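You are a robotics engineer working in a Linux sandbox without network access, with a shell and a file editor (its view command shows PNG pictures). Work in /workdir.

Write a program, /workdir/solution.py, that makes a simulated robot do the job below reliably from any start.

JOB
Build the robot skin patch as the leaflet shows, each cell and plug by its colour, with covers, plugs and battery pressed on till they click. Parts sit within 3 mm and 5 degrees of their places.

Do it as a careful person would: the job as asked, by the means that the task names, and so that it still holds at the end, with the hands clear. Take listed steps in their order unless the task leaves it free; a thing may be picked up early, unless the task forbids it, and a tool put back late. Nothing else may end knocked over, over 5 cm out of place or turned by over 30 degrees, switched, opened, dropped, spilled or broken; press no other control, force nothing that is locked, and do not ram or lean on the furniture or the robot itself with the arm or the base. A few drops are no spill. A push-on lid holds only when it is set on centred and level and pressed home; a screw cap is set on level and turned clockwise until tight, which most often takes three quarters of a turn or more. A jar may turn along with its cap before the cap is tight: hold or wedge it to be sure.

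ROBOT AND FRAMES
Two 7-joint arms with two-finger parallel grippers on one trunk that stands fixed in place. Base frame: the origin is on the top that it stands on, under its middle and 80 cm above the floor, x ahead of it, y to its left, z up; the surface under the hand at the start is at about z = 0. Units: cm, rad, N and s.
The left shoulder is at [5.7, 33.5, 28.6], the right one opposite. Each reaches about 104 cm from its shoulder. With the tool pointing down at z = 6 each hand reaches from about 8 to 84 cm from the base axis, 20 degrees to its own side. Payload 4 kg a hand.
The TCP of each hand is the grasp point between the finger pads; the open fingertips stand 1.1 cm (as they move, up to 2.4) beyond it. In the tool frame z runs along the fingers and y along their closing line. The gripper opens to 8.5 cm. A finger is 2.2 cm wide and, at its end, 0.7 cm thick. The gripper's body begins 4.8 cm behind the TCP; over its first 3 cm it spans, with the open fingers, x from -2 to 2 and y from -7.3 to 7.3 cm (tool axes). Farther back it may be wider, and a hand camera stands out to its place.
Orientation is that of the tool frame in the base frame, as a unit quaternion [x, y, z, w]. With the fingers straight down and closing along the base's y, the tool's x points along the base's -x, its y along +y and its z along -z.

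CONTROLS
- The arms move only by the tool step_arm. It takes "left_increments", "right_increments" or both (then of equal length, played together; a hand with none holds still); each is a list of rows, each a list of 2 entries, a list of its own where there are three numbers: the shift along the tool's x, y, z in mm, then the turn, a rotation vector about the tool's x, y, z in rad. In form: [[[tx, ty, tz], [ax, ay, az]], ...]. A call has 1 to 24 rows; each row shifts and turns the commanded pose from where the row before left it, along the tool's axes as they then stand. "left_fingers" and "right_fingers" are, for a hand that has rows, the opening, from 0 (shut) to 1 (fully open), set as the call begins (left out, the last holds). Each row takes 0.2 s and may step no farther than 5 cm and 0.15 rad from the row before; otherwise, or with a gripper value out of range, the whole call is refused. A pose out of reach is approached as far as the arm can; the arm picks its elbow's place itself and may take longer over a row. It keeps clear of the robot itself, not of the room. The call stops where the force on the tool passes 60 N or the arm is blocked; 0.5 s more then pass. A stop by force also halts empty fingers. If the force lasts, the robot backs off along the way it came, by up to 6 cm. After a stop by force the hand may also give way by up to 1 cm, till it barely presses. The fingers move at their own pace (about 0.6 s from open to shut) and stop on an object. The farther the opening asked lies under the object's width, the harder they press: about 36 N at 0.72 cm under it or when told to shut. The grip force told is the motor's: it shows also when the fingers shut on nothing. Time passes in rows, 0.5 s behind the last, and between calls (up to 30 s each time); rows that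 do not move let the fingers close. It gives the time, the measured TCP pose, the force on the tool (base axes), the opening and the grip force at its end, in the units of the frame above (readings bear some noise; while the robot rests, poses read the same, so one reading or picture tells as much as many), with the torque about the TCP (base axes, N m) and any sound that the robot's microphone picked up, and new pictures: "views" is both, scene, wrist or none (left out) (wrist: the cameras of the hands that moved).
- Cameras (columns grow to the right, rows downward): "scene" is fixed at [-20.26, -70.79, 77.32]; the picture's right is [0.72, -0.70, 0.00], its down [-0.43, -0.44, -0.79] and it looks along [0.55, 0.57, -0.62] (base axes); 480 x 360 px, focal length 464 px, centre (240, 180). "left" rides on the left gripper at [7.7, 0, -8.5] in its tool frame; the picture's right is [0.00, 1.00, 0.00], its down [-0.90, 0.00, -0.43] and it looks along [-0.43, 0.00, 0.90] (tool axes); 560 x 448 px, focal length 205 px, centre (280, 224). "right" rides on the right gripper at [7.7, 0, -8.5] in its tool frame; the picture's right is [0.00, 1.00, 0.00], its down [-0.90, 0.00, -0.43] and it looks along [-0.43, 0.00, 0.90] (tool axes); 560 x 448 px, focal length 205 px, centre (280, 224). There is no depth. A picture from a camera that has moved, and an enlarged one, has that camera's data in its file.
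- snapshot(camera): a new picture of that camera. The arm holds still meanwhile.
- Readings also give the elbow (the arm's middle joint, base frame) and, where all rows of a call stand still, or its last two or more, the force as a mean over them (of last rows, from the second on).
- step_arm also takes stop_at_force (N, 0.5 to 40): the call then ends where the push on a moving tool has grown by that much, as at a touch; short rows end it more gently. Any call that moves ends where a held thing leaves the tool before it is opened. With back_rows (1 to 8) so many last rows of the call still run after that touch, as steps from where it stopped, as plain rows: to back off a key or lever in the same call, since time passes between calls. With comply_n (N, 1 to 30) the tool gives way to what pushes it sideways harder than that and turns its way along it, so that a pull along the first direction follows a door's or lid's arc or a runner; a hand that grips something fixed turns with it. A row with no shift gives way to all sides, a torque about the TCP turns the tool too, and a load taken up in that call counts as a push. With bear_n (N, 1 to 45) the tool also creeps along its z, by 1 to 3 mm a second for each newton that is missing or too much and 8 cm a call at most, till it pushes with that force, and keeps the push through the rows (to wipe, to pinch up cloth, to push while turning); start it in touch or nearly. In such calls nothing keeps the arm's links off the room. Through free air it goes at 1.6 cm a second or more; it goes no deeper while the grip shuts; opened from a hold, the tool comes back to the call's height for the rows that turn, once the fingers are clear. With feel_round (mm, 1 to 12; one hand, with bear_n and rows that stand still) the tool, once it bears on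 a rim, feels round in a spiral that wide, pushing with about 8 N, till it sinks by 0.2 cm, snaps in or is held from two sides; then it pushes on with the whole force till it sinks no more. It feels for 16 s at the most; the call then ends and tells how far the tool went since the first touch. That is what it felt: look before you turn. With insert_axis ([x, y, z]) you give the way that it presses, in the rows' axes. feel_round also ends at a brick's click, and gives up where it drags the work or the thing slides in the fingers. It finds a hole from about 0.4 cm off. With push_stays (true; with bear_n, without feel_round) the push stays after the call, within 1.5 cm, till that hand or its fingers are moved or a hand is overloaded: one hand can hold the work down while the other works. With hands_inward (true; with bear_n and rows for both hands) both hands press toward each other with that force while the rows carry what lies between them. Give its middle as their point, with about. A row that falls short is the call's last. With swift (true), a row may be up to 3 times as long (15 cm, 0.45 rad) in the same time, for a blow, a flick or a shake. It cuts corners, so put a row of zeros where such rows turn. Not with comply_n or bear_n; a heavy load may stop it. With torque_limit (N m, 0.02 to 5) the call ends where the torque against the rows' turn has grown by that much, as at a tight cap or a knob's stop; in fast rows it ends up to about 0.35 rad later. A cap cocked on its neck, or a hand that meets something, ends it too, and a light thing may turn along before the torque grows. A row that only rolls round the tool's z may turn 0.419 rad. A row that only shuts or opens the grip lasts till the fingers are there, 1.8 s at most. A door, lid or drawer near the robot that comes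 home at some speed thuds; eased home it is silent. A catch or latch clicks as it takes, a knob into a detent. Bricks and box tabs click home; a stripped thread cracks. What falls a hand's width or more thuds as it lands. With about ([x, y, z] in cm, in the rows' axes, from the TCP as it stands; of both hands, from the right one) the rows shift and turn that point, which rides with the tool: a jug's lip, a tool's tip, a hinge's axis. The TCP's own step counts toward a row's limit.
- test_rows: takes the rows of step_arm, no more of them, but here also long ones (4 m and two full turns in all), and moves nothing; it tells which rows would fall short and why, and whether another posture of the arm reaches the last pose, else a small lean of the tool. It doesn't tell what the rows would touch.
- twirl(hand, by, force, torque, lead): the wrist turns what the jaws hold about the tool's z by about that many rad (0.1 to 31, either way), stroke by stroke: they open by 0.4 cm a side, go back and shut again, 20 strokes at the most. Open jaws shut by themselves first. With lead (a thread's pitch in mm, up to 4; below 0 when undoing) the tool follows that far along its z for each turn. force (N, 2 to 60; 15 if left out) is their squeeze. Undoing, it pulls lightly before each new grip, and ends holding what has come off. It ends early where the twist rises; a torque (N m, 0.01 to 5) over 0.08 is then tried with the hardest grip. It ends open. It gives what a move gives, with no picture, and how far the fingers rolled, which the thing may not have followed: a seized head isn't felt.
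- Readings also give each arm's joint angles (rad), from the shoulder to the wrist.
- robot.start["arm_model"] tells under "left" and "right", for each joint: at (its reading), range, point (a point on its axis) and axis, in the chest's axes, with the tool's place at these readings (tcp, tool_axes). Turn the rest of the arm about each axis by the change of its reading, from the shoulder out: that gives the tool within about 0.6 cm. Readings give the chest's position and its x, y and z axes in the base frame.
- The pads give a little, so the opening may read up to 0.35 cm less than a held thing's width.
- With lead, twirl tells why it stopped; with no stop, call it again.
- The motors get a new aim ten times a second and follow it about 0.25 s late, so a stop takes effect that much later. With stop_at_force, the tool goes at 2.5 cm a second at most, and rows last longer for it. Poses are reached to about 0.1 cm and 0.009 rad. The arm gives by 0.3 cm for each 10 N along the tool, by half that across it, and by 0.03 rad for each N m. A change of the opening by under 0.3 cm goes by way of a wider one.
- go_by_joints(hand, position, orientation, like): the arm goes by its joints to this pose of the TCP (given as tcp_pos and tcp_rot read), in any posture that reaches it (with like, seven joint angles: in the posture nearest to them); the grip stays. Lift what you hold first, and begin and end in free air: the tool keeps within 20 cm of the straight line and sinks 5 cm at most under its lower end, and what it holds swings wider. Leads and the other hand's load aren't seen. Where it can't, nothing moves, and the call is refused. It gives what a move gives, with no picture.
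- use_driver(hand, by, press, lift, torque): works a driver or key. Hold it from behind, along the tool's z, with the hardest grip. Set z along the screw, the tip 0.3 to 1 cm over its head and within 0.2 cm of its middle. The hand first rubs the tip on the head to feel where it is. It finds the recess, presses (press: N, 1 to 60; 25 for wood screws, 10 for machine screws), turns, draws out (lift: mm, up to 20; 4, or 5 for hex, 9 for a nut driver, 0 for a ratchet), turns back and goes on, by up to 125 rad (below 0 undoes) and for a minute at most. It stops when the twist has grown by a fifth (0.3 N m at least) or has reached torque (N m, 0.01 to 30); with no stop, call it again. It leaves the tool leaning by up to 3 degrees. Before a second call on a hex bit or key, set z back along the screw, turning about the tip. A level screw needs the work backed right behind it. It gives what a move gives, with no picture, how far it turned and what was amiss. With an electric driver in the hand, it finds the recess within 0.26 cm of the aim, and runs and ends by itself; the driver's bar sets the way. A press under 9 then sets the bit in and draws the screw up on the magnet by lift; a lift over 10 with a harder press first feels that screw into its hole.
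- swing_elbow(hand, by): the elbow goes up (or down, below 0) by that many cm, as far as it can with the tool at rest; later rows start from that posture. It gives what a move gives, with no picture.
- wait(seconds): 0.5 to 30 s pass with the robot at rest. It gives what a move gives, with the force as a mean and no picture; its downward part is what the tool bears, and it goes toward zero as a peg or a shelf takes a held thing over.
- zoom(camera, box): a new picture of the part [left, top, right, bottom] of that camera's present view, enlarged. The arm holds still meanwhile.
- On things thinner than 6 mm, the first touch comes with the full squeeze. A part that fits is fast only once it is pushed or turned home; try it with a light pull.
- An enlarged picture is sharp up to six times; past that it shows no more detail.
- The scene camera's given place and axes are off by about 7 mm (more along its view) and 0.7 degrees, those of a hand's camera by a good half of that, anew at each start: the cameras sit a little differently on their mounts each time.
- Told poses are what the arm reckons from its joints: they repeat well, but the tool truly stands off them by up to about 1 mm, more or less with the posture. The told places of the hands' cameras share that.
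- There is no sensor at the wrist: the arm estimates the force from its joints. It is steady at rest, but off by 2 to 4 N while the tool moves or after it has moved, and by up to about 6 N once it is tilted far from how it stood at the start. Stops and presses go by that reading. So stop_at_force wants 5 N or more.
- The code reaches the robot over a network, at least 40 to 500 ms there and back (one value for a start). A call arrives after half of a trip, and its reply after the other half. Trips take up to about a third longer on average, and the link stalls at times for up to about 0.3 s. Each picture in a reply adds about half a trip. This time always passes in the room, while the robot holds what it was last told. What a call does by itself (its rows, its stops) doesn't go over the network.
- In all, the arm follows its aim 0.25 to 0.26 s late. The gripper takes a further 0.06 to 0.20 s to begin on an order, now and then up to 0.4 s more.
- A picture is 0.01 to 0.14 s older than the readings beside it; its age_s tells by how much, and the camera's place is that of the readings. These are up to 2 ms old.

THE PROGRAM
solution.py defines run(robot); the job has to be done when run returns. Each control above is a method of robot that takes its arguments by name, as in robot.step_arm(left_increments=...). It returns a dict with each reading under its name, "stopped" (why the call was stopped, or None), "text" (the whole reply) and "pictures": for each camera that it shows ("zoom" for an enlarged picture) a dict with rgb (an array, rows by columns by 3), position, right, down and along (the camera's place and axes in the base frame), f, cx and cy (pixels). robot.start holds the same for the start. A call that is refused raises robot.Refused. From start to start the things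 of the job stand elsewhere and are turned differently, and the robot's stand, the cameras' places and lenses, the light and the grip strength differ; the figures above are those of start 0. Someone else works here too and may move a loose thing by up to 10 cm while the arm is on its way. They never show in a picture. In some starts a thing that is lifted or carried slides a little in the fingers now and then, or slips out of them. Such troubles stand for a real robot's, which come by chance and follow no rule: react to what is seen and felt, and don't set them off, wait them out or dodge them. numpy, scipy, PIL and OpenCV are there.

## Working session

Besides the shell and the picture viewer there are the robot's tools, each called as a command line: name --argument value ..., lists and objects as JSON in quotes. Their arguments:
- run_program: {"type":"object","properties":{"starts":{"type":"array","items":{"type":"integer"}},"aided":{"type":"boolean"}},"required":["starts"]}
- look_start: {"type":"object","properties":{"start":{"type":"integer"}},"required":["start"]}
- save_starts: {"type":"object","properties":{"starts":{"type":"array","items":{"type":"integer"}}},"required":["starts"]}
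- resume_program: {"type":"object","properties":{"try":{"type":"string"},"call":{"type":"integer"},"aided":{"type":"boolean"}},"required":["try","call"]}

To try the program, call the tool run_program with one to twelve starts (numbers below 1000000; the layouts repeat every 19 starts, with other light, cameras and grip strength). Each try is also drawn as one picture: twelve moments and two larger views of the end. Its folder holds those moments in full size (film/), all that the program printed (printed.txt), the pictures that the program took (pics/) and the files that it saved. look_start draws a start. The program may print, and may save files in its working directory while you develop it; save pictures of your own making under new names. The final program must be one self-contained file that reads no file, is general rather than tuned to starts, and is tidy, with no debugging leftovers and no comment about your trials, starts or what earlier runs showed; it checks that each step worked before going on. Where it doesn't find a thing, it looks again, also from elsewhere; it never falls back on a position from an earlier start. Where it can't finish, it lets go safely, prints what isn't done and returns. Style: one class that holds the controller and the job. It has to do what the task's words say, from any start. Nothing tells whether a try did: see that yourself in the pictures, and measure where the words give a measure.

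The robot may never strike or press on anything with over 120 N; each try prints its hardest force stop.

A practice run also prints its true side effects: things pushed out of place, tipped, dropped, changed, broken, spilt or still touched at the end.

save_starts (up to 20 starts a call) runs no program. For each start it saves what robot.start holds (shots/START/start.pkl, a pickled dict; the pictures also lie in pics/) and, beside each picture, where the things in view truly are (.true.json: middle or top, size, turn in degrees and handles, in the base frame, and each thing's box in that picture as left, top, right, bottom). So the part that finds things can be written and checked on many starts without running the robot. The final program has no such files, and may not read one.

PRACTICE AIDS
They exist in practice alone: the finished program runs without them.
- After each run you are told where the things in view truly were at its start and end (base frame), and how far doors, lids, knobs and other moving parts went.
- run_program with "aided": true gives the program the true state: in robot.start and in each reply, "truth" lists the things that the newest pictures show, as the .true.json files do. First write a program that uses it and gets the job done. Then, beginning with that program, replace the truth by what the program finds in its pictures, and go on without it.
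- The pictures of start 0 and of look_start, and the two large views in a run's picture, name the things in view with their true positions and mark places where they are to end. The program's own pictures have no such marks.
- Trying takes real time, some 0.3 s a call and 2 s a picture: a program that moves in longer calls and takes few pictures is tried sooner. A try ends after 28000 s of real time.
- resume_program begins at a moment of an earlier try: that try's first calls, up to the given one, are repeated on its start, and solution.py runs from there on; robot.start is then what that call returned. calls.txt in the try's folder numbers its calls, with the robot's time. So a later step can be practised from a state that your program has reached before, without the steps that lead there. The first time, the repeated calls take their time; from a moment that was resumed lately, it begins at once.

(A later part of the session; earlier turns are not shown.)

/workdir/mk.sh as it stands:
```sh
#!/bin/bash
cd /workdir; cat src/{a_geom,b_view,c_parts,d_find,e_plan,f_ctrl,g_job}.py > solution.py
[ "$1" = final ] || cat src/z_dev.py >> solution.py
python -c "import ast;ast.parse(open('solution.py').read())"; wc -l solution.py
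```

```bash
cd /workdir && ./mk.sh && wc -l src/*.py solution.py && ls runs | tail -30 && for s in 0 9 21 29 20; do echo "#### $s"; head -30 runs/015_start$s/log.txt | cut -c1-220; done
```

```text
1459 solution.py
   173 src/a_geom.py
   145 src/b_view.py
    87 src/c_parts.py
    19 src/collect.py
   204 src/d_find.py
   259 src/e_plan.py
    75 src/exp1.py
    66 src/exp2.py
    80 src/exp3.py
    47 src/exp4.py
    34 src/expx.py
   144 src/f_ctrl.py
   379 src/g_job.py
    68 src/z_dev.py
  1459 solution.py
  3239 total
011_start6
011_start7
011_start8
011_start9
012_start10
012_start11
012_start12
012_start13
012_start14
012_start15
012_start16
012_start17
012_start18
013_start0
014_start12
014_start16
014_start3
014_start9
015_start0
015_start14
015_start20
015_start21
015_start23
015_start24
015_start25
015_start26
015_start27
015_start29
015_start30
015_start9
#### 0
    c1 l t2.3 6 [33.98, 40.05, 33.96] F[0.3, -2.1, 0.8] w8.53   
    c2 l t11.7 J [26.01, 53.96, 25.96] F[-3.0, -2.4, -0.3] w8.53   
    c3 r t15.4 9 [33.98, -40.01, 34.0] F[0.8, 1.5, -1.3] w8.53   
    c4 r t24.7 J [25.99, -53.98, 25.96] F[-0.1, 0.7, -0.9] w8.53   
    c5 r t29.1 18 [28.05, 0.01, 24.23] F[0.9, 0.9, 1.1] w8.53   
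    c6 r t32.3 J [27.98, 0.03, 24.05] F[0.9, 0.4, -0.2] w8.53   
    c7 r t33.3 2 [27.99, 0.02, 23.92] F[1.1, -0.1, 0.0] w8.53   
    c8 zoom #0  
  fit find_carrier s0.66 d[-0.24, 0.2, -0.52] r[-0.2, -0.5, -0.0]
  fit find_carrier s0.79 d[-0.23, 0.19, -0.44] r[-0.5, -0.4, 0.0]
  fit find_carrier s0.66 d[-0.24, 0.2, -0.47] r[-0.3, -0.4, 0.0]
  fit find_carrier s0.66 d[-0.24, 0.19, -0.46] r[-0.3, -0.6, -0.0]
  fit find_carrier s0.68 d[-0.24, 0.2, -0.52] r[-0.3, -0.5, 0.0]
  fit find_carrier s0.66 d[-0.24, 0.2, -0.53] r[-0.2, -0.2, 0.0]
    c9 r t39.0 24 [28.25, 1.67, 18.22] F[0.1, -0.4, -0.7] w8.53   
    c10 r t40.8 6 [28.31, 2.08, 16.92] F[0.0, 0.8, 1.6] w8.53   
    c11 zoom #1  
  fit find_carrier s0.25 d[-0.18, 0.11, 0.85] r[-5.9, 1.7, -1.2]
  fit find_carrier s0.25 d[0.04, -0.01, 0.01] r[-0.0, 0.8, 0.2]
    c12 r t45.6 20 [28.31, 2.12, 16.94] F[-0.1, 0.1, 0.3] w8.53   
    c13 zoom #2  
  fit find_carrier s0.79 d[0.31, 0.32, -0.01] r[0.5, -0.2, 0.0]
  fit find_carrier s0.79 d[0.0, 0.0, 0.0] r[-0.0, -0.0, 0.0]
    c14 r t50.3 20 [28.29, 2.09, 16.98] F[-0.2, 0.7, 0.5] w8.53   
    c15 zoom #3  
  fit find_carrier s0.79 d[-0.46, 0.27, 0.02] r[-0.1, 0.5, 0.0]
  fit find_carrier s0.79 d[-0.0, 0.0, -0.0] r[0.0, -0.0, -0.0]
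    c16 r t53.7 13 [28.03, -12.03, 23.98] F[1.1, 0.6, 1.7] w8.53   
    c17 zoom #4  
  fit find_carrier s0.66 d[-0.26, 0.67, -0.53] r[-0.5, -0.4, 0.1]
#### 9
    c1 l t3.4 8 [34.02, 39.96, 33.97] F[0.4, 0.5, -0.8] w8.51   
    c2 l t12.9 J [25.99, 53.97, 25.94] F[0.2, 0.6, -1.7] w8.51   
    c3 r t16.8 8 [34.01, -40.03, 33.99] F[0.7, 1.3, -0.7] w8.51   
    c4 r t26.1 J [26.01, -54.0, 25.97] F[-1.4, 1.5, 0.0] w8.51   
    c5 r t30.6 18 [28.1, 0.04, 23.87] F[0.2, 0.1, -0.4] w8.51   
    c6 r t33.8 J [27.96, 0.01, 23.97] F[-0.7, -0.5, 0.0] w8.51   
    c7 r t35.0 2 [28.05, -0.09, 24.09] F[-0.5, 0.6, -0.2] w8.51   
    c8 zoom #0  
  fit find_carrier s0.63 d[0.07, -0.03, 0.66] r[0.3, 0.3, -0.1]
  fit find_carrier s0.64 d[0.06, -0.03, 0.66] r[-0.2, 0.3, -0.0]
  fit find_carrier s0.75 d[0.06, -0.02, 0.68] r[0.1, 0.5, -0.1]
  fit find_carrier s0.64 d[0.05, -0.03, 0.64] r[0.2, 0.3, -0.1]
  fit find_carrier s0.63 d[0.05, -0.03, 0.61] r[0.2, 0.4, -0.1]
  fit find_carrier s0.63 d[0.06, -0.03, 0.59] r[0.1, 0.6, -0.1]
    c9 r t41.0 24 [26.39, 0.84, 19.16] F[-0.5, -0.4, 0.6] w8.51   
    c10 r t42.9 6 [26.05, 1.05, 18.11] F[0.0, 0.4, -0.1] w8.51   
    c11 zoom #1  
  fit find_carrier s0.23 d[0.18, -0.28, -1.0] r[2.2, 3.9, -0.7]
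  fit find_carrier s0.23 d[-0.01, -0.02, -0.2] r[1.3, -1.2, 0.1]
    c12 r t48.1 20 [25.98, 1.09, 18.17] F[0.0, 1.0, 0.2] w8.51   
    c13 zoom #2  
  fit find_carrier s0.75 d[-0.44, 0.27, -0.01] r[-0.4, -0.1, -0.1]
  fit find_carrier s0.75 d[-0.0, 0.0, 0.0] r[-0.0, -0.0, -0.0]
    c14 r t53.2 20 [26.0, 1.07, 18.17] F[-0.4, 0.4, 0.2] w8.51   
    c15 zoom #3  
  fit find_carrier s0.75 d[-0.01, -0.52, -0.01] r[0.2, -0.4, -0.0]
  fit find_carrier s0.75 d[-0.0, -0.0, 0.0] r[-0.0, -0.0, 0.0]
    c16 r t57.0 13 [28.03, -11.96, 24.03] F[0.3, 0.9, -1.0] w8.51   
    c17 zoom #4  
  fit find_carrier s0.63 d[0.03, -0.07, 0.61] r[0.2, 0.4, -0.1]
#### 21
    c1 l t3.6 9 [33.94, 40.06, 34.03] F[-0.9, -0.4, 1.0] w8.53   
    c2 l t13.0 J [25.98, 54.03, 26.0] F[-0.7, -0.9, -0.6] w8.53   
    c3 r t14.7 5 [34.0, -39.97, 34.01] F[0.1, 2.5, 0.9] w8.53   
    c4 r t22.8 J [25.97, -53.98, 26.0] F[0.0, -0.3, 0.6] w8.53   
    c5 r t27.2 18 [28.13, -0.03, 23.96] F[-0.3, 2.3, 1.0] w8.53   
    c6 r t30.3 J [27.99, -0.02, 23.97] F[-0.8, -0.6, 2.5] w8.53   
    c7 r t31.4 2 [27.99, -0.04, 23.96] F[-1.3, 0.9, 0.6] w8.53   
    c8 zoom #0  
  fit find_carrier s0.73 d[0.03, 0.02, 0.68] r[-0.4, -0.1, 0.1]
  fit find_carrier s0.72 d[0.04, 0.01, 0.69] r[-0.3, -0.4, 0.1]
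  fit find_carrier s0.72 d[0.05, 0.01, 0.7] r[0.0, -0.4, 0.1]
  fit find_carrier s0.85 d[0.05, 0.02, 0.75] r[-0.3, -0.2, 0.1]
  fit find_carrier s0.72 d[0.04, 0.03, 0.69] r[0.0, 0.1, 0.1]
  fit find_carrier s0.71 d[0.04, 0.03, 0.71] r[-0.1, -0.0, 0.1]
    c9 r t37.2 24 [27.81, -3.22, 19.26] F[-0.4, -0.3, 1.7] w8.53   
    c10 r t39.0 6 [27.8, -3.91, 18.11] F[-0.5, 1.4, 1.6] w8.53   
    c11 zoom #1  
  fit find_carrier s0.27 d[-0.3, -0.32, -0.01] r[0.1, 0.2, -0.4]
  fit find_carrier s0.26 d[0.0, -0.01, -0.01] r[0.1, -0.5, 0.0]
    c12 r t43.9 20 [27.81, -4.0, 18.12] F[-0.1, 1.2, -1.4] w8.53   
    c13 zoom #2  
  fit find_carrier s0.85 d[-0.52, 0.26, -0.01] r[0.3, -0.1, -0.1]
  fit find_carrier s0.85 d[0.0, 0.0, 0.0] r[-0.0, 0.0, -0.0]
    c14 r t48.9 20 [27.83, -3.97, 18.13] F[1.0, 0.5, -0.8] w8.53   
    c15 zoom #3  
  fit find_carrier s0.85 d[0.09, -0.57, 0.02] r[-0.2, 0.1, -0.1]
  fit find_carrier s0.85 d[-0.0, -0.0, 0.0] r[0.0, -0.0, -0.0]
    c16 r t52.4 13 [27.99, -12.02, 24.03] F[-0.5, -1.4, 1.1] w8.53   
    c17 zoom #4  
  fit find_carrier s0.72 d[0.05, -0.05, 0.65] r[0.0, -0.3, -0.1]
#### 29
    c1 l t4.3 11 [33.99, 40.01, 34.01] F[-0.9, -0.2, 0.5] w8.51   
    c2 l t13.9 J [25.98, 54.04, 25.95] F[1.0, -0.4, 0.0] w8.51   
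    c3 r t15.4 4 [33.97, -40.03, 33.98] F[0.2, -3.5, -1.1] w8.51   
    c4 r t25.0 J [26.05, -54.0, 26.01] F[0.1, -0.5, 0.9] w8.51   
    c5 r t29.3 18 [27.63, 0.05, 23.79] F[0.0, -2.1, -1.6] w8.51   
    c6 zoom #0  
  fit find_carrier s0.59 d[-0.29, -0.1, -0.12] r[0.2, 0.0, -0.1]
  fit find_carrier s0.59 d[-0.27, -0.1, -0.08] r[0.2, -0.0, -0.1]
  fit find_carrier s0.59 d[-0.27, -0.1, -0.09] r[0.2, -0.0, -0.1]
  fit find_carrier s0.60 d[-0.27, -0.09, -0.09] r[0.1, 0.0, -0.1]
  fit find_carrier s0.62 d[-0.28, -0.09, -0.1] r[0.2, -0.1, -0.1]
  fit find_carrier s0.71 d[-0.29, -0.1, -0.13] r[0.2, 0.0, -0.1]
    c7 r t35.2 24 [21.95, -6.61, 18.5] F[-0.5, -0.4, -0.6] w8.51   
    c8 r t37.0 6 [20.72, -8.05, 17.31] F[-1.1, -1.0, 0.7] w8.51   
    c9 r t41.3 J [20.67, -8.0, 17.31] F[-3.6, -2.2, -0.7] w8.51   
    c10 r t42.4 2 [20.62, -8.05, 17.29] F[-3.9, -1.9, -1.8] w8.51   
    c11 zoom #1  
  fit find_carrier s0.21 d[0.59, 0.16, -0.19] r[1.2, 0.0, -0.0]
  fit find_carrier s0.21 d[0.01, -0.01, -0.01] r[0.2, -0.1, 0.1]
    c12 r t47.3 20 [20.66, -8.05, 17.29] F[-1.3, -1.5, 1.4] w8.51   
    c13 zoom #2  
  fit find_carrier s0.77 d[0.53, -0.22, 0.03] r[-0.1, 0.3, -0.2]
  fit find_carrier s0.77 d[0.0, -0.0, 0.0] r[0.0, 0.0, 0.0]
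    c14 r t52.3 20 [20.6, -8.04, 17.28] F[-1.1, -1.5, -0.4] w8.51   
    c15 zoom #3  
  fit find_carrier s0.76 d[-0.17, 0.6, 0.06] r[-0.1, -0.4, 0.0]
  fit find_carrier s0.76 d[-0.0, 0.0, -0.0] r[-0.0, -0.0, -0.0]
    c16 r t55.9 13 [28.01, -12.05, 23.95] F[-1.1, -4.4, 0.4] w8.51   
    c17 zoom #4  
  fit find_carrier s0.57 d[-0.23, 0.13, -0.02] r[0.4, -0.1, 0.2]
#### 20
    c1 l t3.4 7 [33.96, 40.13, 34.0] F[-1.3, 0.0, -2.8] w8.51   
    c2 l t13.1 J [25.99, 54.05, 26.0] F[-1.0, 0.4, 0.4] w8.51   
    c3 r t17.2 9 [33.99, -40.04, 33.96] F[0.0, -0.6, -1.2] w8.51   
    c4 r t27.1 J [25.98, -53.98, 26.04] F[0.6, 0.4, -0.1] w8.51   
    c5 r t31.6 18 [28.19, -0.02, 23.97] F[0.7, 0.0, 0.0] w8.51   
    c6 zoom #0  
  fit find_carrier s0.81 d[-0.55, 0.0, -0.74] r[0.7, -0.1, 0.0]
  fit find_carrier s0.68 d[-0.55, 0.0, -0.69] r[0.8, -0.0, 0.0]
  fit find_carrier s0.68 d[-0.56, -0.0, -0.72] r[0.6, 0.1, 0.1]
  fit find_carrier s0.72 d[-0.55, -0.0, -0.76] r[0.6, 0.0, 0.1]
  fit find_carrier s0.68 d[-0.55, 0.0, -0.8] r[0.7, 0.0, 0.0]
  fit find_carrier s0.68 d[-0.54, 0.0, -0.78] r[0.5, 0.0, 0.1]
    c7 r t37.9 24 [26.5, 0.7, 18.03] F[0.3, 0.0, 0.5] w8.51   
    c8 r t40.0 6 [26.11, 0.91, 16.66] F[-0.3, -0.3, -0.2] w8.51   
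    c9 r t44.0 J [26.09, 0.89, 16.72] F[0.7, -0.6, -0.5] w8.51   
    c10 r t45.2 2 [26.08, 0.78, 16.65] F[-0.7, 0.4, -0.5] w8.51   
    c11 zoom #1  
  fit find_carrier s0.32 d[0.2, -0.49, 0.04] r[-4.4, -1.8, -1.8]
  fit find_carrier s0.35 d[0.01, -0.0, 0.02] r[1.4, 0.2, 1.1]
    c12 r t50.8 20 [26.12, 0.76, 16.65] F[0.2, 0.4, -0.8] w8.51   
    c13 zoom #2  
  fit find_carrier s0.85 d[-0.23, -0.43, -0.02] r[-0.2, 0.8, -0.0]
  fit find_carrier s0.85 d[-0.0, -0.0, 0.0] r[0.0, -0.0, 0.0]
    c14 r t56.3 20 [26.09, 0.79, 16.61] F[1.4, -0.6, -0.3] w8.51   
    c15 r t59.9 J [26.04, 0.85, 16.73] F[-0.4, -0.1, 0.1] w8.51   
    c16 r t61.2 2 [26.14, 0.8, 16.65] F[0.4, -0.1, 0.2] w8.51   
    c17 zoom #3  
  fit find_carrier s0.83 d[0.45, -0.03, -0.02] r[-0.2, -0.7, -0.0]
  fit find_carrier s0.83 d[0.0, -0.0, 0.0] r[0.0, 0.0, -0.0]
CARRIER right True [26.24, 0.52, 1.42] tilt 0.0 yaw 1.3 mount [7.54, -0.26, -9.14]
```

```bash
cd /workdir && cat src/f_ctrl.py
```

```text
# ---------------------------------------------------------------- the robot

WIDE_VIEW = [105, 0, 455, 280]
STILL = [[0, 0, 0], [0, 0, 0]]
HOVER, TOUCH, TRIES = 5.0, 7, 8


class SkinPatchBuilder:
    """Drives the two arms, one at a time, and builds the skin patch."""

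    def __init__(self, robot):
        self.robot = robot
        self.now = robot.start
        self.hand = None        # the working hand; the other stands aside
        self.aim = None         # its commanded pose
        self.load = None        # the part that it holds, posed in the tool's frame
        self.mounts = {hand: inv(self.tool(hand)) @ camera_pose(robot.start["pictures"][hand]) for hand in SIDES}
        self.whites = {}
        self.carriers = {}      # the carrier's pose as each hand sees it
        self.carrier_lost = False
        self.steps = []
        self.loose = []
        self.mats = []
        self.clicks = 0         # catches heard to take, less those heard to let go
        self.grip_tables = {}
        self.failed = []        # hand and tool pose of each pick that went wrong

    # ------------------------------------------------------------ controller

    def call(self, control, **arguments):
        reply = getattr(self.robot, control)(**arguments)
        for line in reply["text"].splitlines():
            if line.startswith("heard"):
                self.clicks += line.count("snap") - line.count("pop")
        if "left_tcp_pos" in reply:
            self.now = reply
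        return reply

    def tool(self, hand=None):
        hand = hand or self.hand
        return pose(self.now[hand + "_tcp_pos"], Rotation.from_quat(self.now[hand + "_tcp_rot"]).as_rotvec())

    def width(self):
        return self.now[self.hand + "_grip_width"]

    def holds(self):
        return self.load is not None and abs(self.width() - self.load.width) < 0.35

    def step(self, rows, **options):
        return self.call("step_arm", **{self.hand + "_increments": rows}, **options)

    def set_fingers(self, width):
        self.step([STILL], **{self.hand + "_fingers": min(width / FULL_OPENING, 1.0)})

    def follow(self, poses, stride=4.0, **options):
        """Moves the tool through the poses and tells whether it got there."""
        path = [self.aim]
        for B in poses:
            A, (distance, angle) = path[-1], gap(path[-1], B)
            count = int(np.ceil(max(distance / stride, angle / 0.145) - 1e-3))
            path += [between(A, B, (k + 1) / count) for k in range(count)]
        for first in range(0, len(path) - 1, 23):
            leg = path[first:first + 24]
            steps = [inv(A) @ B for A, B in zip(leg, leg[1:])]
            reply = self.step([[(10 * s[:3, 3]).tolist(), turn_of(s).tolist()] for s in steps] + [STILL], **options)
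            distance, angle = gap(self.tool(), leg[-1])
            self.aim = between(leg[-1], self.tool(), 1.0 if reply["stopped"] or distance > 0.16 or angle > 0.02 else 0.25)
            if reply["stopped"] or distance > 1.0 or angle > 0.06:
                return False
        return True

    def rearrange(self, T):
        """Goes to T by the joints, into the posture with the elbow up."""
        try:
            self.call("go_by_joints", hand=self.hand, position=T[:3, 3].tolist(), like=posture(self.hand, T).tolist(),
                      orientation=Rotation.from_matrix(T[:3, :3]).as_quat().tolist())
        except self.robot.Refused:
            return False
        self.aim = self.tool()
        return gap(self.aim, T)[0] < 1.0

    def travel(self, goal):
        """Goes up as far as the way asks, across and down to goal. Tells whether it got there, with its load if it has one."""
        relief = self.relief(posts=False)
        points = np.vstack([*hand_points(round(self.width(), 1))] + ([apply(self.load.pose, self.load.kind.corners)] if self.load else []))
        poses = route(self.hand, self.aim, goal)
        level = max(T[2, 3] + max(4.3 - P[:, 2].min(), 0.8 - headroom(relief, P)[-1]) for T, P in ((T, apply(T, points)) for T in poses))
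        raised = lambda T, z: shifted(T, UP * max(z - T[2, 3], 0))
        poses = [raised(T, level) for T in poses]
        poses[1:-1] = [shifted(T, [-overhang(relief, apply(T, points)), 0, 0]) for T in poses[1:-1]]
        arrived = self.follow(poses + [goal])
        if self.load and not self.holds():
            return False
        elbow_out = abs(self.now[self.hand + "_joint angles"][2]) > 0.9
        if not arrived or (elbow_out and not self.load):
            high = max(level + 6, 14)
            self.follow([raised(self.aim, high)])
            arrived = self.rearrange(raised(goal, high)) and self.follow([goal])
        return arrived and (self.holds() or not self.load)

    def take_turn(self, hand):
        """Parks the working hand and makes this one work."""
        if hand != self.hand:
            if self.hand:
                self.travel(parked(self.hand))
            self.hand, self.aim = hand, self.tool(hand) if hand else None

    def unfold(self):
        for hand, side in SIDES.items():
            self.hand, self.aim = hand, self.tool(hand)
            self.follow([pose([34, 40 * side, 34], turn_of(self.aim))])
            self.rearrange(parked(hand))

    def picture(self, target=None, span=None):
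        """An enlarged picture from the hand's camera: of span cm around the target, or else of all that the hand leaves free."""
        box, mount = WIDE_VIEW, self.mounts[self.hand]
        if target is not None:
            camera = self.robot.start["pictures"][self.hand]
            full = np.array(camera["rgb"].shape[1::-1])
            q = apply(inv(self.tool() @ mount), target)
            size = full * np.clip(span * camera["f"] / q[2] / full[1], 1 / 6, 0.7)
            corner = np.clip([camera["cx"], camera["cy"]] + camera["f"] * q[:2] / q[2] - size / 2, 0, full - size)
            box = [*corner.tolist(), *(corner + size).tolist()]
        picture = self.call("zoom", camera=self.hand, box=box)["pictures"]["zoom"]
        white = self.whites.setdefault(self.hand, white_of(picture["rgb"]))
        return make_view(picture, self.tool() @ mount, [(self.tool(), hand_solids(round(self.width(), 1)))], white)

    def press(self, force, **options):
        """Presses straight down, starting in touch or nearly."""
        self.step([STILL] * 6, bear_n=force, insert_axis=(-self.tool()[2, :3]).tolist(), **options)

    def draw_back(self):
        """Draws the tool up. After a press the commanded pose lies too low, so the first row is a long one."""
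        T = self.tool()
        self.step([[(rise * way_out(T) @ T[:3, :3]).tolist(), [0, 0, 0]] for rise in (13, 10, 10)] + [STILL])
        self.aim = self.tool()

    def let_go(self, play):
        """Opens the fingers by this much past the load and draws them out."""
        self.set_fingers(self.load.width + play)
        self.load = None
        self.draw_back()
```

```bash
cd /workdir && cat src/g_job.py
```

```text
    # ------------------------------------------------------------ what stands where

    def slots(self):
        return [slot for step in self.steps for slot in step]

    def carrier(self):
        return self.carriers.get(self.hand, next(iter(self.carriers.values()), None))

    def placed(self, without=None):
        return [Record(kind=s.kind, pose=self.carrier() @ s.pose) for s in self.slots() if s.filled and s is not without]

    def assembly(self, without=None):
        """The model of the carrier with the parts that are on it."""
        models = [CARRIER] + [moved_shape(s.kind.model, s.pose) for s in self.slots() if s.filled and s is not without]
        return Record(solids=[s for model in models for s in model.solids], edges=np.vstack([model.edges for model in models]))

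    def relief(self, without=None, posts=True, loose=True):
        slabs = [(outline, MAT) for outline in self.mats]
        if self.carriers:
            slabs.append((apply(self.carrier(), at_height(PLATE, 0))[:, :2], WALLS))
        far = max([outline[:, 0].max() + 1.5 for outline, _ in slabs] + [middle_of(part)[0] + 2.5 for part in self.loose], default=40.0)
        return make_relief(slabs, self.placed() + [part for part in self.loose if loose and part is not without], far, posts)

    def take_in(self, views):
        """Replaces what was known of the loose parts that the views cover with what they show."""
        bare = self.relief(loose=False)
        in_view = lambda part: len(witnesses(views, middle_of(part), max(part.kind.radius - 1, 2))) > 1
        expected, self.loose = list(filter(in_view, self.loose)), [part for part in self.loose if not in_view(part)]
        marks = [(self.carrier() @ pose([*spot, 0]), [rod(1.1, 0, 0.01)]) for spot in (*SEATS, HUB_POCKET, BATTERY_POCKET)]
        self.loose += find_parts(views, self.loose + self.placed(), expected, marks, lambda spot: min(bare.heights[map_cells(spot)], 3.3))

    def overview(self, x, y):
        self.travel(tool_down([x, y, 24], 0))
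        if self.width() < FULL_OPENING - 0.5:
            self.set_fingers(FULL_OPENING)
        return self.picture()

    def find_carrier(self, hand):
        """Looks for the carrier from one place after another, and by it finds how the hand's camera sits."""
        self.take_turn(hand)
        known = [self.carrier()[:2, 3]] if self.carriers else []
        for x, y in known + [(28, 0), (28, -12), (28, 12), (38, 0), (24, -22), (24, 22)]:
            view, model = self.overview(x, y), self.assembly()
            fits = [fit([view], model, T, 0.8, leeway([1, 1, 0.5], [0.02, 0.02, 0.1])) for T in carrier_hunches(view)]
            carrier, score = max(fits, key=lambda f: f[1], default=(None, 0))
            if score < 0.4:
                continue
            views, sightings = [], []
            for twist in (2.0, 0.0, -2.0):
                self.travel(stance(hand, carrier[:3, 3] + 16 * UP, np.zeros(2), twist))
                views.append(self.picture())
                sighting, _ = fit(views[-1:], model, carrier, 1.2, leeway(1, 0.1))
                sightings.append(fit(views[-1:], model, sighting, 0.3, leeway(1, 0.1)))
            if min(score for _, score in sightings) > 0.35:
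                correction, self.carriers[hand] = calibrate(views, [T for T, _ in sightings])
                self.mounts[hand] = self.mounts[hand] @ correction
                self.steps = self.steps or leaflet_steps(seat_colours(views, carrier))
                return True
        return False

    def survey(self, hand, x, first):
        """Takes pictures along the hand's side of the table and notes the mats and parts."""
        self.take_turn(hand)
        views = [self.overview(x, y * SIDES[hand]) for y in first + 14 * np.arange(5)]
        own = lambda outline: outline[:, 1].mean() * SIDES[hand] > 0
        self.mats = [outline for outline in self.mats if not own(outline)] + list(filter(own, find_mats(views)))
        self.take_in(views)

    def lacking(self, slots):
        """Whether fewer loose parts are known than these slots still need."""
        needed = [slot.kind for slot in slots if not slot.filled]
        return any(sum(part.kind is kind for part in self.loose) < sum(other is kind for other in needed) for kind in needed)

    def search(self, slots):
        """Surveys the table from other places till the parts for these slots are found."""
        for x, first in ((28, -4), (22, 7), (35, 3)):
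            for hand in sorted(SIDES, key=lambda hand: hand != self.hand):
                if self.lacking(slots):
                    self.survey(hand, x, first)

    def views_of(self, point, distance, span):
        """Two pictures of span cm around the point, taken with the nearer hand."""
        self.take_turn(self.hand if abs(point[1]) < 12 else "left" if point[1] > 0 else "right")
        views = []
        for T in viewpoints(self.hand, point, distance, self.relief()):
            self.travel(T)
            views.append(self.picture(point, span))
        return views

    def look_around(self, point):
        self.take_in(self.views_of(np.array([*point[:2], 1.5]), 20, 34))

    def choose(self, slot):
        """A loose part for the slot, measured from close by; None where it isn't there any more."""
        self.search([slot])
        choices = lambda: [part for part in self.loose if part.kind is slot.kind]
        trouble = lambda part: sum(distance_to(part, T[:3, 3]) < 3 for _, T in self.failed)
        if not choices():
            return None
        spot = middle_of(min(choices(), key=lambda part: (trouble(part), part.score < 0.42, distance_to(part, self.carrier()[:3, 3]))))
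        self.take_in(self.views_of(spot, 9, 2 * slot.kind.radius + 11))
        part = min(choices(), key=lambda part: distance_to(part, spot), default=None)
        if part is None or distance_to(part, spot) > 2.5:
            self.look_around(spot)
            return None
        return part

    def measure_slot(self, view, slot, blockers):
        """The slot's pose as the picture shows it; None where the carrier isn't in its place."""
        level = leeway([0.3, 0.3, 0.04], [0.002, 0.002, 0.01])
        carrier, score = fit([view], self.assembly(slot), self.carrier(), 0.35, level, blockers + bodies(self.loose))
        if score < 0.25:
            return None
        if slot.kind in PLUGS.values():
            pocket = pose([*HUB_POCKET, 0])
            plugs = bodies([part for part in self.placed(slot) if part.kind is not HUB])
            carrier = fit([view], HUB.model, carrier @ pocket, 0.2, level, blockers + plugs)[0] @ inv(pocket)
        return carrier @ slot.pose

    def looks_seated(self, view, slot):
        """Whether the picture shows the part level and at home in the slot."""
        model = slot.kind.model
        goal = self.measure_slot(view, slot, [(self.carrier() @ slot.pose, model.solids)])
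        if goal is None:
            return False
        T, score = fit([view], model, goal, 0.4, leeway(0.2, 0.04), bodies(self.placed(slot)))
        return score > 0.25 and gap(T, goal)[0] < 0.3 and T[2, 2] > np.cos(0.1)

    def slot_picture(self, slot):
        return self.picture((self.carrier() @ slot.pose)[:3, 3], 20)

    # ------------------------------------------------------------ moving one part

    def plan(self, kind, start, goals, relief):
        if kind.name not in self.grip_tables:
            self.grip_tables[kind.name] = grip_table(kind)
        return plan_move(kind, self.grip_tables[kind.name], start, goals, relief, self.hand, self.failed) if goals else None

    def next_move(self, part, goal):
        """The move that takes the part to goal; failing that, one that sets it down more upright, or else handier for such a move."""
        kind, relief = part.kind, self.relief(without=part)
        spots = free_spots(kind, relief, np.array([30.0, np.clip(middle_of(part)[1], -30, 30)]))
        stopovers = lambda level, spot: [set_on(kind, turn, spot) for turn in rests(kind, level)]

        def advance(T):
            move = self.plan(kind, T, [goal], relief)
            for spot in spots if level_of(T) < (0 if kind in PLUGS.values() else 1) else ():
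                move = move or self.plan(kind, T, stopovers(level_of(T) + 1, spot), relief)
            return move

        move = advance(part.pose)
        for spot in spots:
            if move is None:
                onward = [(advance(T), T) for T in stopovers(level_of(part.pose), spot)]
                costs = [(later.cost, T) for later, T in onward if later]
                move = self.plan(kind, part.pose, [T for cost, T in costs if cost < min(c for c, _ in costs) + 2], relief)
        return move

    def pick(self, part, move):
        """Takes the part and lifts it a little, or else ends open and clear of it."""
        kind, held = part.kind, inv(move.pick) @ part.pose
        self.take_turn(move.hand)
        self.set_fingers(move.width + PICK_PLAY)
        if self.travel(shifted(move.pick, 4.5 * way_out(move.pick))):
            view = self.picture(middle_of(part), 2 * kind.radius + 5)
            others = bodies([other for other in self.loose + self.placed() if other is not part])
            T, score = fit([view], kind.model, part.pose, 0.5, leeway([0.3, 0.3, 0.05], [0.01, 0.01, 0.03]), others)
            if score < 0.5 * part.score:
                self.follow([shifted(move.pick, 7 * way_out(move.pick))])
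                self.look_around(middle_of(part))
                return False
            grip = T @ inv(held)
            self.follow([shifted(grip, 4.0 * way_out(grip))])
            self.load = Record(kind=kind, pose=held, width=move.width)
            if self.follow([grip], stride=0.5, stop_at_force=TOUCH):
                self.set_fingers(0)
            if self.holds() and self.follow([shifted(grip, 2.0 * way_out(grip))], stride=1.0) and self.holds():
                self.loose = [other for other in self.loose if other is not part]
                return True
            self.let_go(PICK_PLAY + 0.3)
        self.failed.append((move.hand, move.pick))
        return False

    def measure_grip(self):
        """Finds where the load now sits between the fingers."""
        kind, held = self.load.kind, self.load.pose
        view = self.picture(apply(self.tool() @ held, kind.middle), 2 * kind.radius + 4.5)
        tool = self.tool()
        between_pads = leeway([0.6, 0.1, 0.6], [0.03, 0.3, 0.03], tool)
        T, score = fit([view], kind.model, tool @ held, 0.4, between_pads)
        if score < 0.47:
            pivot = pose(apply(held, kind.middle))
            slid = [tool @ pose([x, 0, z]) @ pivot @ lean(angle) @ inv(pivot) @ held
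                    for x, z, angle in product((-0.6, 0, 0.6), (0, 0.7), (-0.5, -0.25, 0, 0.25, 0.5))]
            T, score = max([(T, score)] + [fit([view], kind.model, S, 0.5, between_pads) for S in slid], key=lambda f: f[1])
        self.load.pose = inv(tool) @ T

    def carry(self, goal, near):
        """Brings the load over goal. Gives the tool pose, much like near, that has it at goal; None if that can't be had."""
        for _ in range(3):
            near = best_aligned(self.hand, self.load, goal, near, self.relief())
            if near is None or not self.travel(shifted(near, HOVER * UP)):
                return None
            self.measure_grip()
            if np.all(np.array(gap(aligned(self.load, goal, near), near)) < [0.25, 0.06]):
                break
        return near

    def seat(self, home):
        """Lowers the load to home and presses it in. Tells whether it clicked or went down far enough to be let go."""
        clicks, kind = self.clicks, self.load.kind
        height = lambda: self.tool()[2, 3] - home[2, 3]
        self.follow([shifted(home, 0.1 * UP)], stride=0.25, stop_at_force=TOUCH)
        for force, options in ((14 if kind.clicks else 10, {}), (19, {}), (14, {"feel_round": 3})):
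            if not self.holds():
                return False
            self.press(force, **options)
            if self.clicks > clicks if kind.clicks else height() < 0.2:
                return True
        return kind.clicks and height() < 0.35

    def insert(self, slot, home):
        """Puts the load into the slot and tells whether it is in."""
        kind = slot.kind
        for _ in range(3):
            home = self.carry(self.carrier() @ slot.pose, home)
            if home is None:
                break
            goal = self.measure_slot(self.slot_picture(slot), slot, [(self.tool() @ self.load.pose, kind.model.solids)])
            if goal is None:
                self.carrier_lost = True
                break
            home = aligned(self.load, goal, home)
            self.follow([shifted(home, HOVER * UP), shifted(home, (kind.entry + 0.8) * UP)], stride=0.5, stop_at_force=2 * TOUCH)
            if not self.holds():
                break
            self.measure_grip()
            home = aligned(self.load, goal, home)
            self.follow([shifted(home, (kind.entry + 0.4) * UP)], stride=0.5)
            if self.seat(home):
                return True
            if not self.holds():
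                break
            self.draw_back()
        return False

    def set_down(self, goals, near):
        """Puts the load down at the first of these poses that the hand can serve, or else as it hangs."""
        kind = self.load.kind
        for goal in goals:
            if self.holds() and (home := self.carry(goal, near)) is not None:
                self.follow([shifted(aligned(self.load, goal, home), 3 * UP)])
                break
        else:
            if goals and self.holds():
                way = apply(goals[0], kind.middle) - apply(self.tool() @ self.load.pose, kind.middle)
                self.travel(shifted(self.tool(), way * [1, 1, 0]))
        if self.holds():
            corners = apply(self.tool() @ self.load.pose, kind.corners)
            fall = (corners[:, 2] - self.relief().heights[map_cells(corners)]).min()
            self.follow([shifted(self.aim, -(fall + 0.4) * UP)], stride=0.3, stop_at_force=5)
        part, slipped = Record(kind=kind, pose=self.tool() @ self.load.pose, score=0.5), not self.holds()
        self.let_go(PICK_PLAY)
        if slipped:
            self.look_around(middle_of(part))
        else:
            self.loose.append(part)

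    def put_aside(self, around):
        """Puts the load down on free ground near the given spot; if it has slipped out, looks where it fell."""
        kind, T = self.load.kind, self.tool() @ self.load.pose
        turns = sorted(rests(kind, level_of(T)), key=lambda turn: gap(turn, T)[1])
        self.set_down([set_on(kind, turn, spot) for spot in free_spots(kind, self.relief(), around) for turn in turns], self.tool())

    def press_home(self, slot):
        """Presses on a placed part with the shut fingers. Tells whether it clicked."""
        top = apply(self.carrier() @ slot.pose, [0, 0, slot.kind.corners[:, 2].max()])
        relief, clicks = self.relief(), self.clicks
        options = [(hand, stance(hand, top + UP * (fingertip(0) + 0.7), np.zeros(2), twist)) for hand in SIDES for twist in np.arange(-4, 5) * 0.5]
        hand, T = min(options, key=lambda o: strain(*o) + crowding(relief, o[1], 0) + 2 * (o[0] != self.hand))
        self.take_turn(hand)
        self.set_fingers(0)
        if self.travel(shifted(T, 2 * UP)):
            self.follow([shifted(T, -0.6 * UP)], stride=0.25, stop_at_force=TOUCH)
            self.press(20)
            self.draw_back()
        return self.clicks > clicks

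    def check_seated(self, slot):
        """Looks at the slot from just above; where its part isn't at home, the slot counts as empty again."""
        self.follow([shifted(self.aim, 4 * UP)])
        if not self.looks_seated(self.slot_picture(slot), slot):
            self.give_up(slot)

    def give_up(self, slot):
        slot.filled = False
        self.look_around((self.carrier() @ slot.pose)[:3, 3])

    def fill(self, slot):
        """One go at finding a part for the slot, bringing it there and checking it."""
        part = self.choose(slot)
        if part is None:
            return
        goal = self.carrier() @ slot.pose
        move = self.next_move(part, goal)
        if move is None:
            self.failed.append((None, part.pose))
            return
        if not self.pick(part, move):
            return
        clicks = self.clicks
        if move.goal is not goal:
            self.set_down([move.goal], move.place)
        elif not self.insert(slot, move.place):
            self.put_aside(middle_of(part)[:2])
        else:
            self.let_go(PLACE_PLAY)
            slot.filled = True
            if not slot.kind.clicks:
                self.check_seated(slot)
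            elif self.clicks <= clicks and not self.press_home(slot):
                self.give_up(slot)

    # ------------------------------------------------------------ the job

    def check_catches(self):
        """Where a catch was heard to let go, presses on the placed parts till it has taken again."""
        caught = lambda: [slot for slot in self.slots() if slot.filled and slot.kind.clicks]
        for slot in caught():
            if self.clicks < len(caught()) and not self.press_home(slot):
                self.check_seated(slot)
        self.clicks = len(caught())

    def review(self, step):
        """Looks the finished step's parts over once more, unless their clicks have told that they hold."""
        if not step[0].kind.clicks:
            views = self.views_of(np.mean([(self.carrier() @ slot.pose)[:3, 3] for slot in step], 0), 14, 24)
            for slot in step:
                if not any(self.looks_seated(view, slot) for view in views):
                    self.give_up(slot)

    def build(self):
        self.unfold()
        for hand in ("right", "left"):
            if not self.find_carrier(hand):
                return
            self.survey(hand, 28, 0)
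        self.search(self.slots())
        while step := next((step for step in self.steps if not all(slot.filled for slot in step)), None):
            slot = min((slot for slot in step if not slot.filled), key=lambda slot: slot.tries // 3)
            if slot.tries >= TRIES:
                return
            slot.tries += 1
            self.fill(slot)
            if self.carrier_lost:
                if not all(self.find_carrier(hand) for hand in SIDES):
                    return
                self.carrier_lost = False
                self.look_around(self.carrier()[:3, 3])
            self.check_catches()
            if all(slot.filled for slot in step):
                self.review(step)

    def finish(self):
        if self.load:
            self.put_aside(self.tool()[:2, 3])
        self.take_turn(None)
        undone = [slot.kind.name for slot in self.slots() if not slot.filled] if self.steps else ["everything (no carrier found)"]
        print("Not done: " + ", ".join(undone) if undone else "The skin patch is built.")


def run(robot):
    builder = SkinPatchBuilder(robot)
    try:
        builder.build()
    except robot.Refused as refusal:
        print("Stopped by a refused call:", refusal)
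    builder.finish()
```

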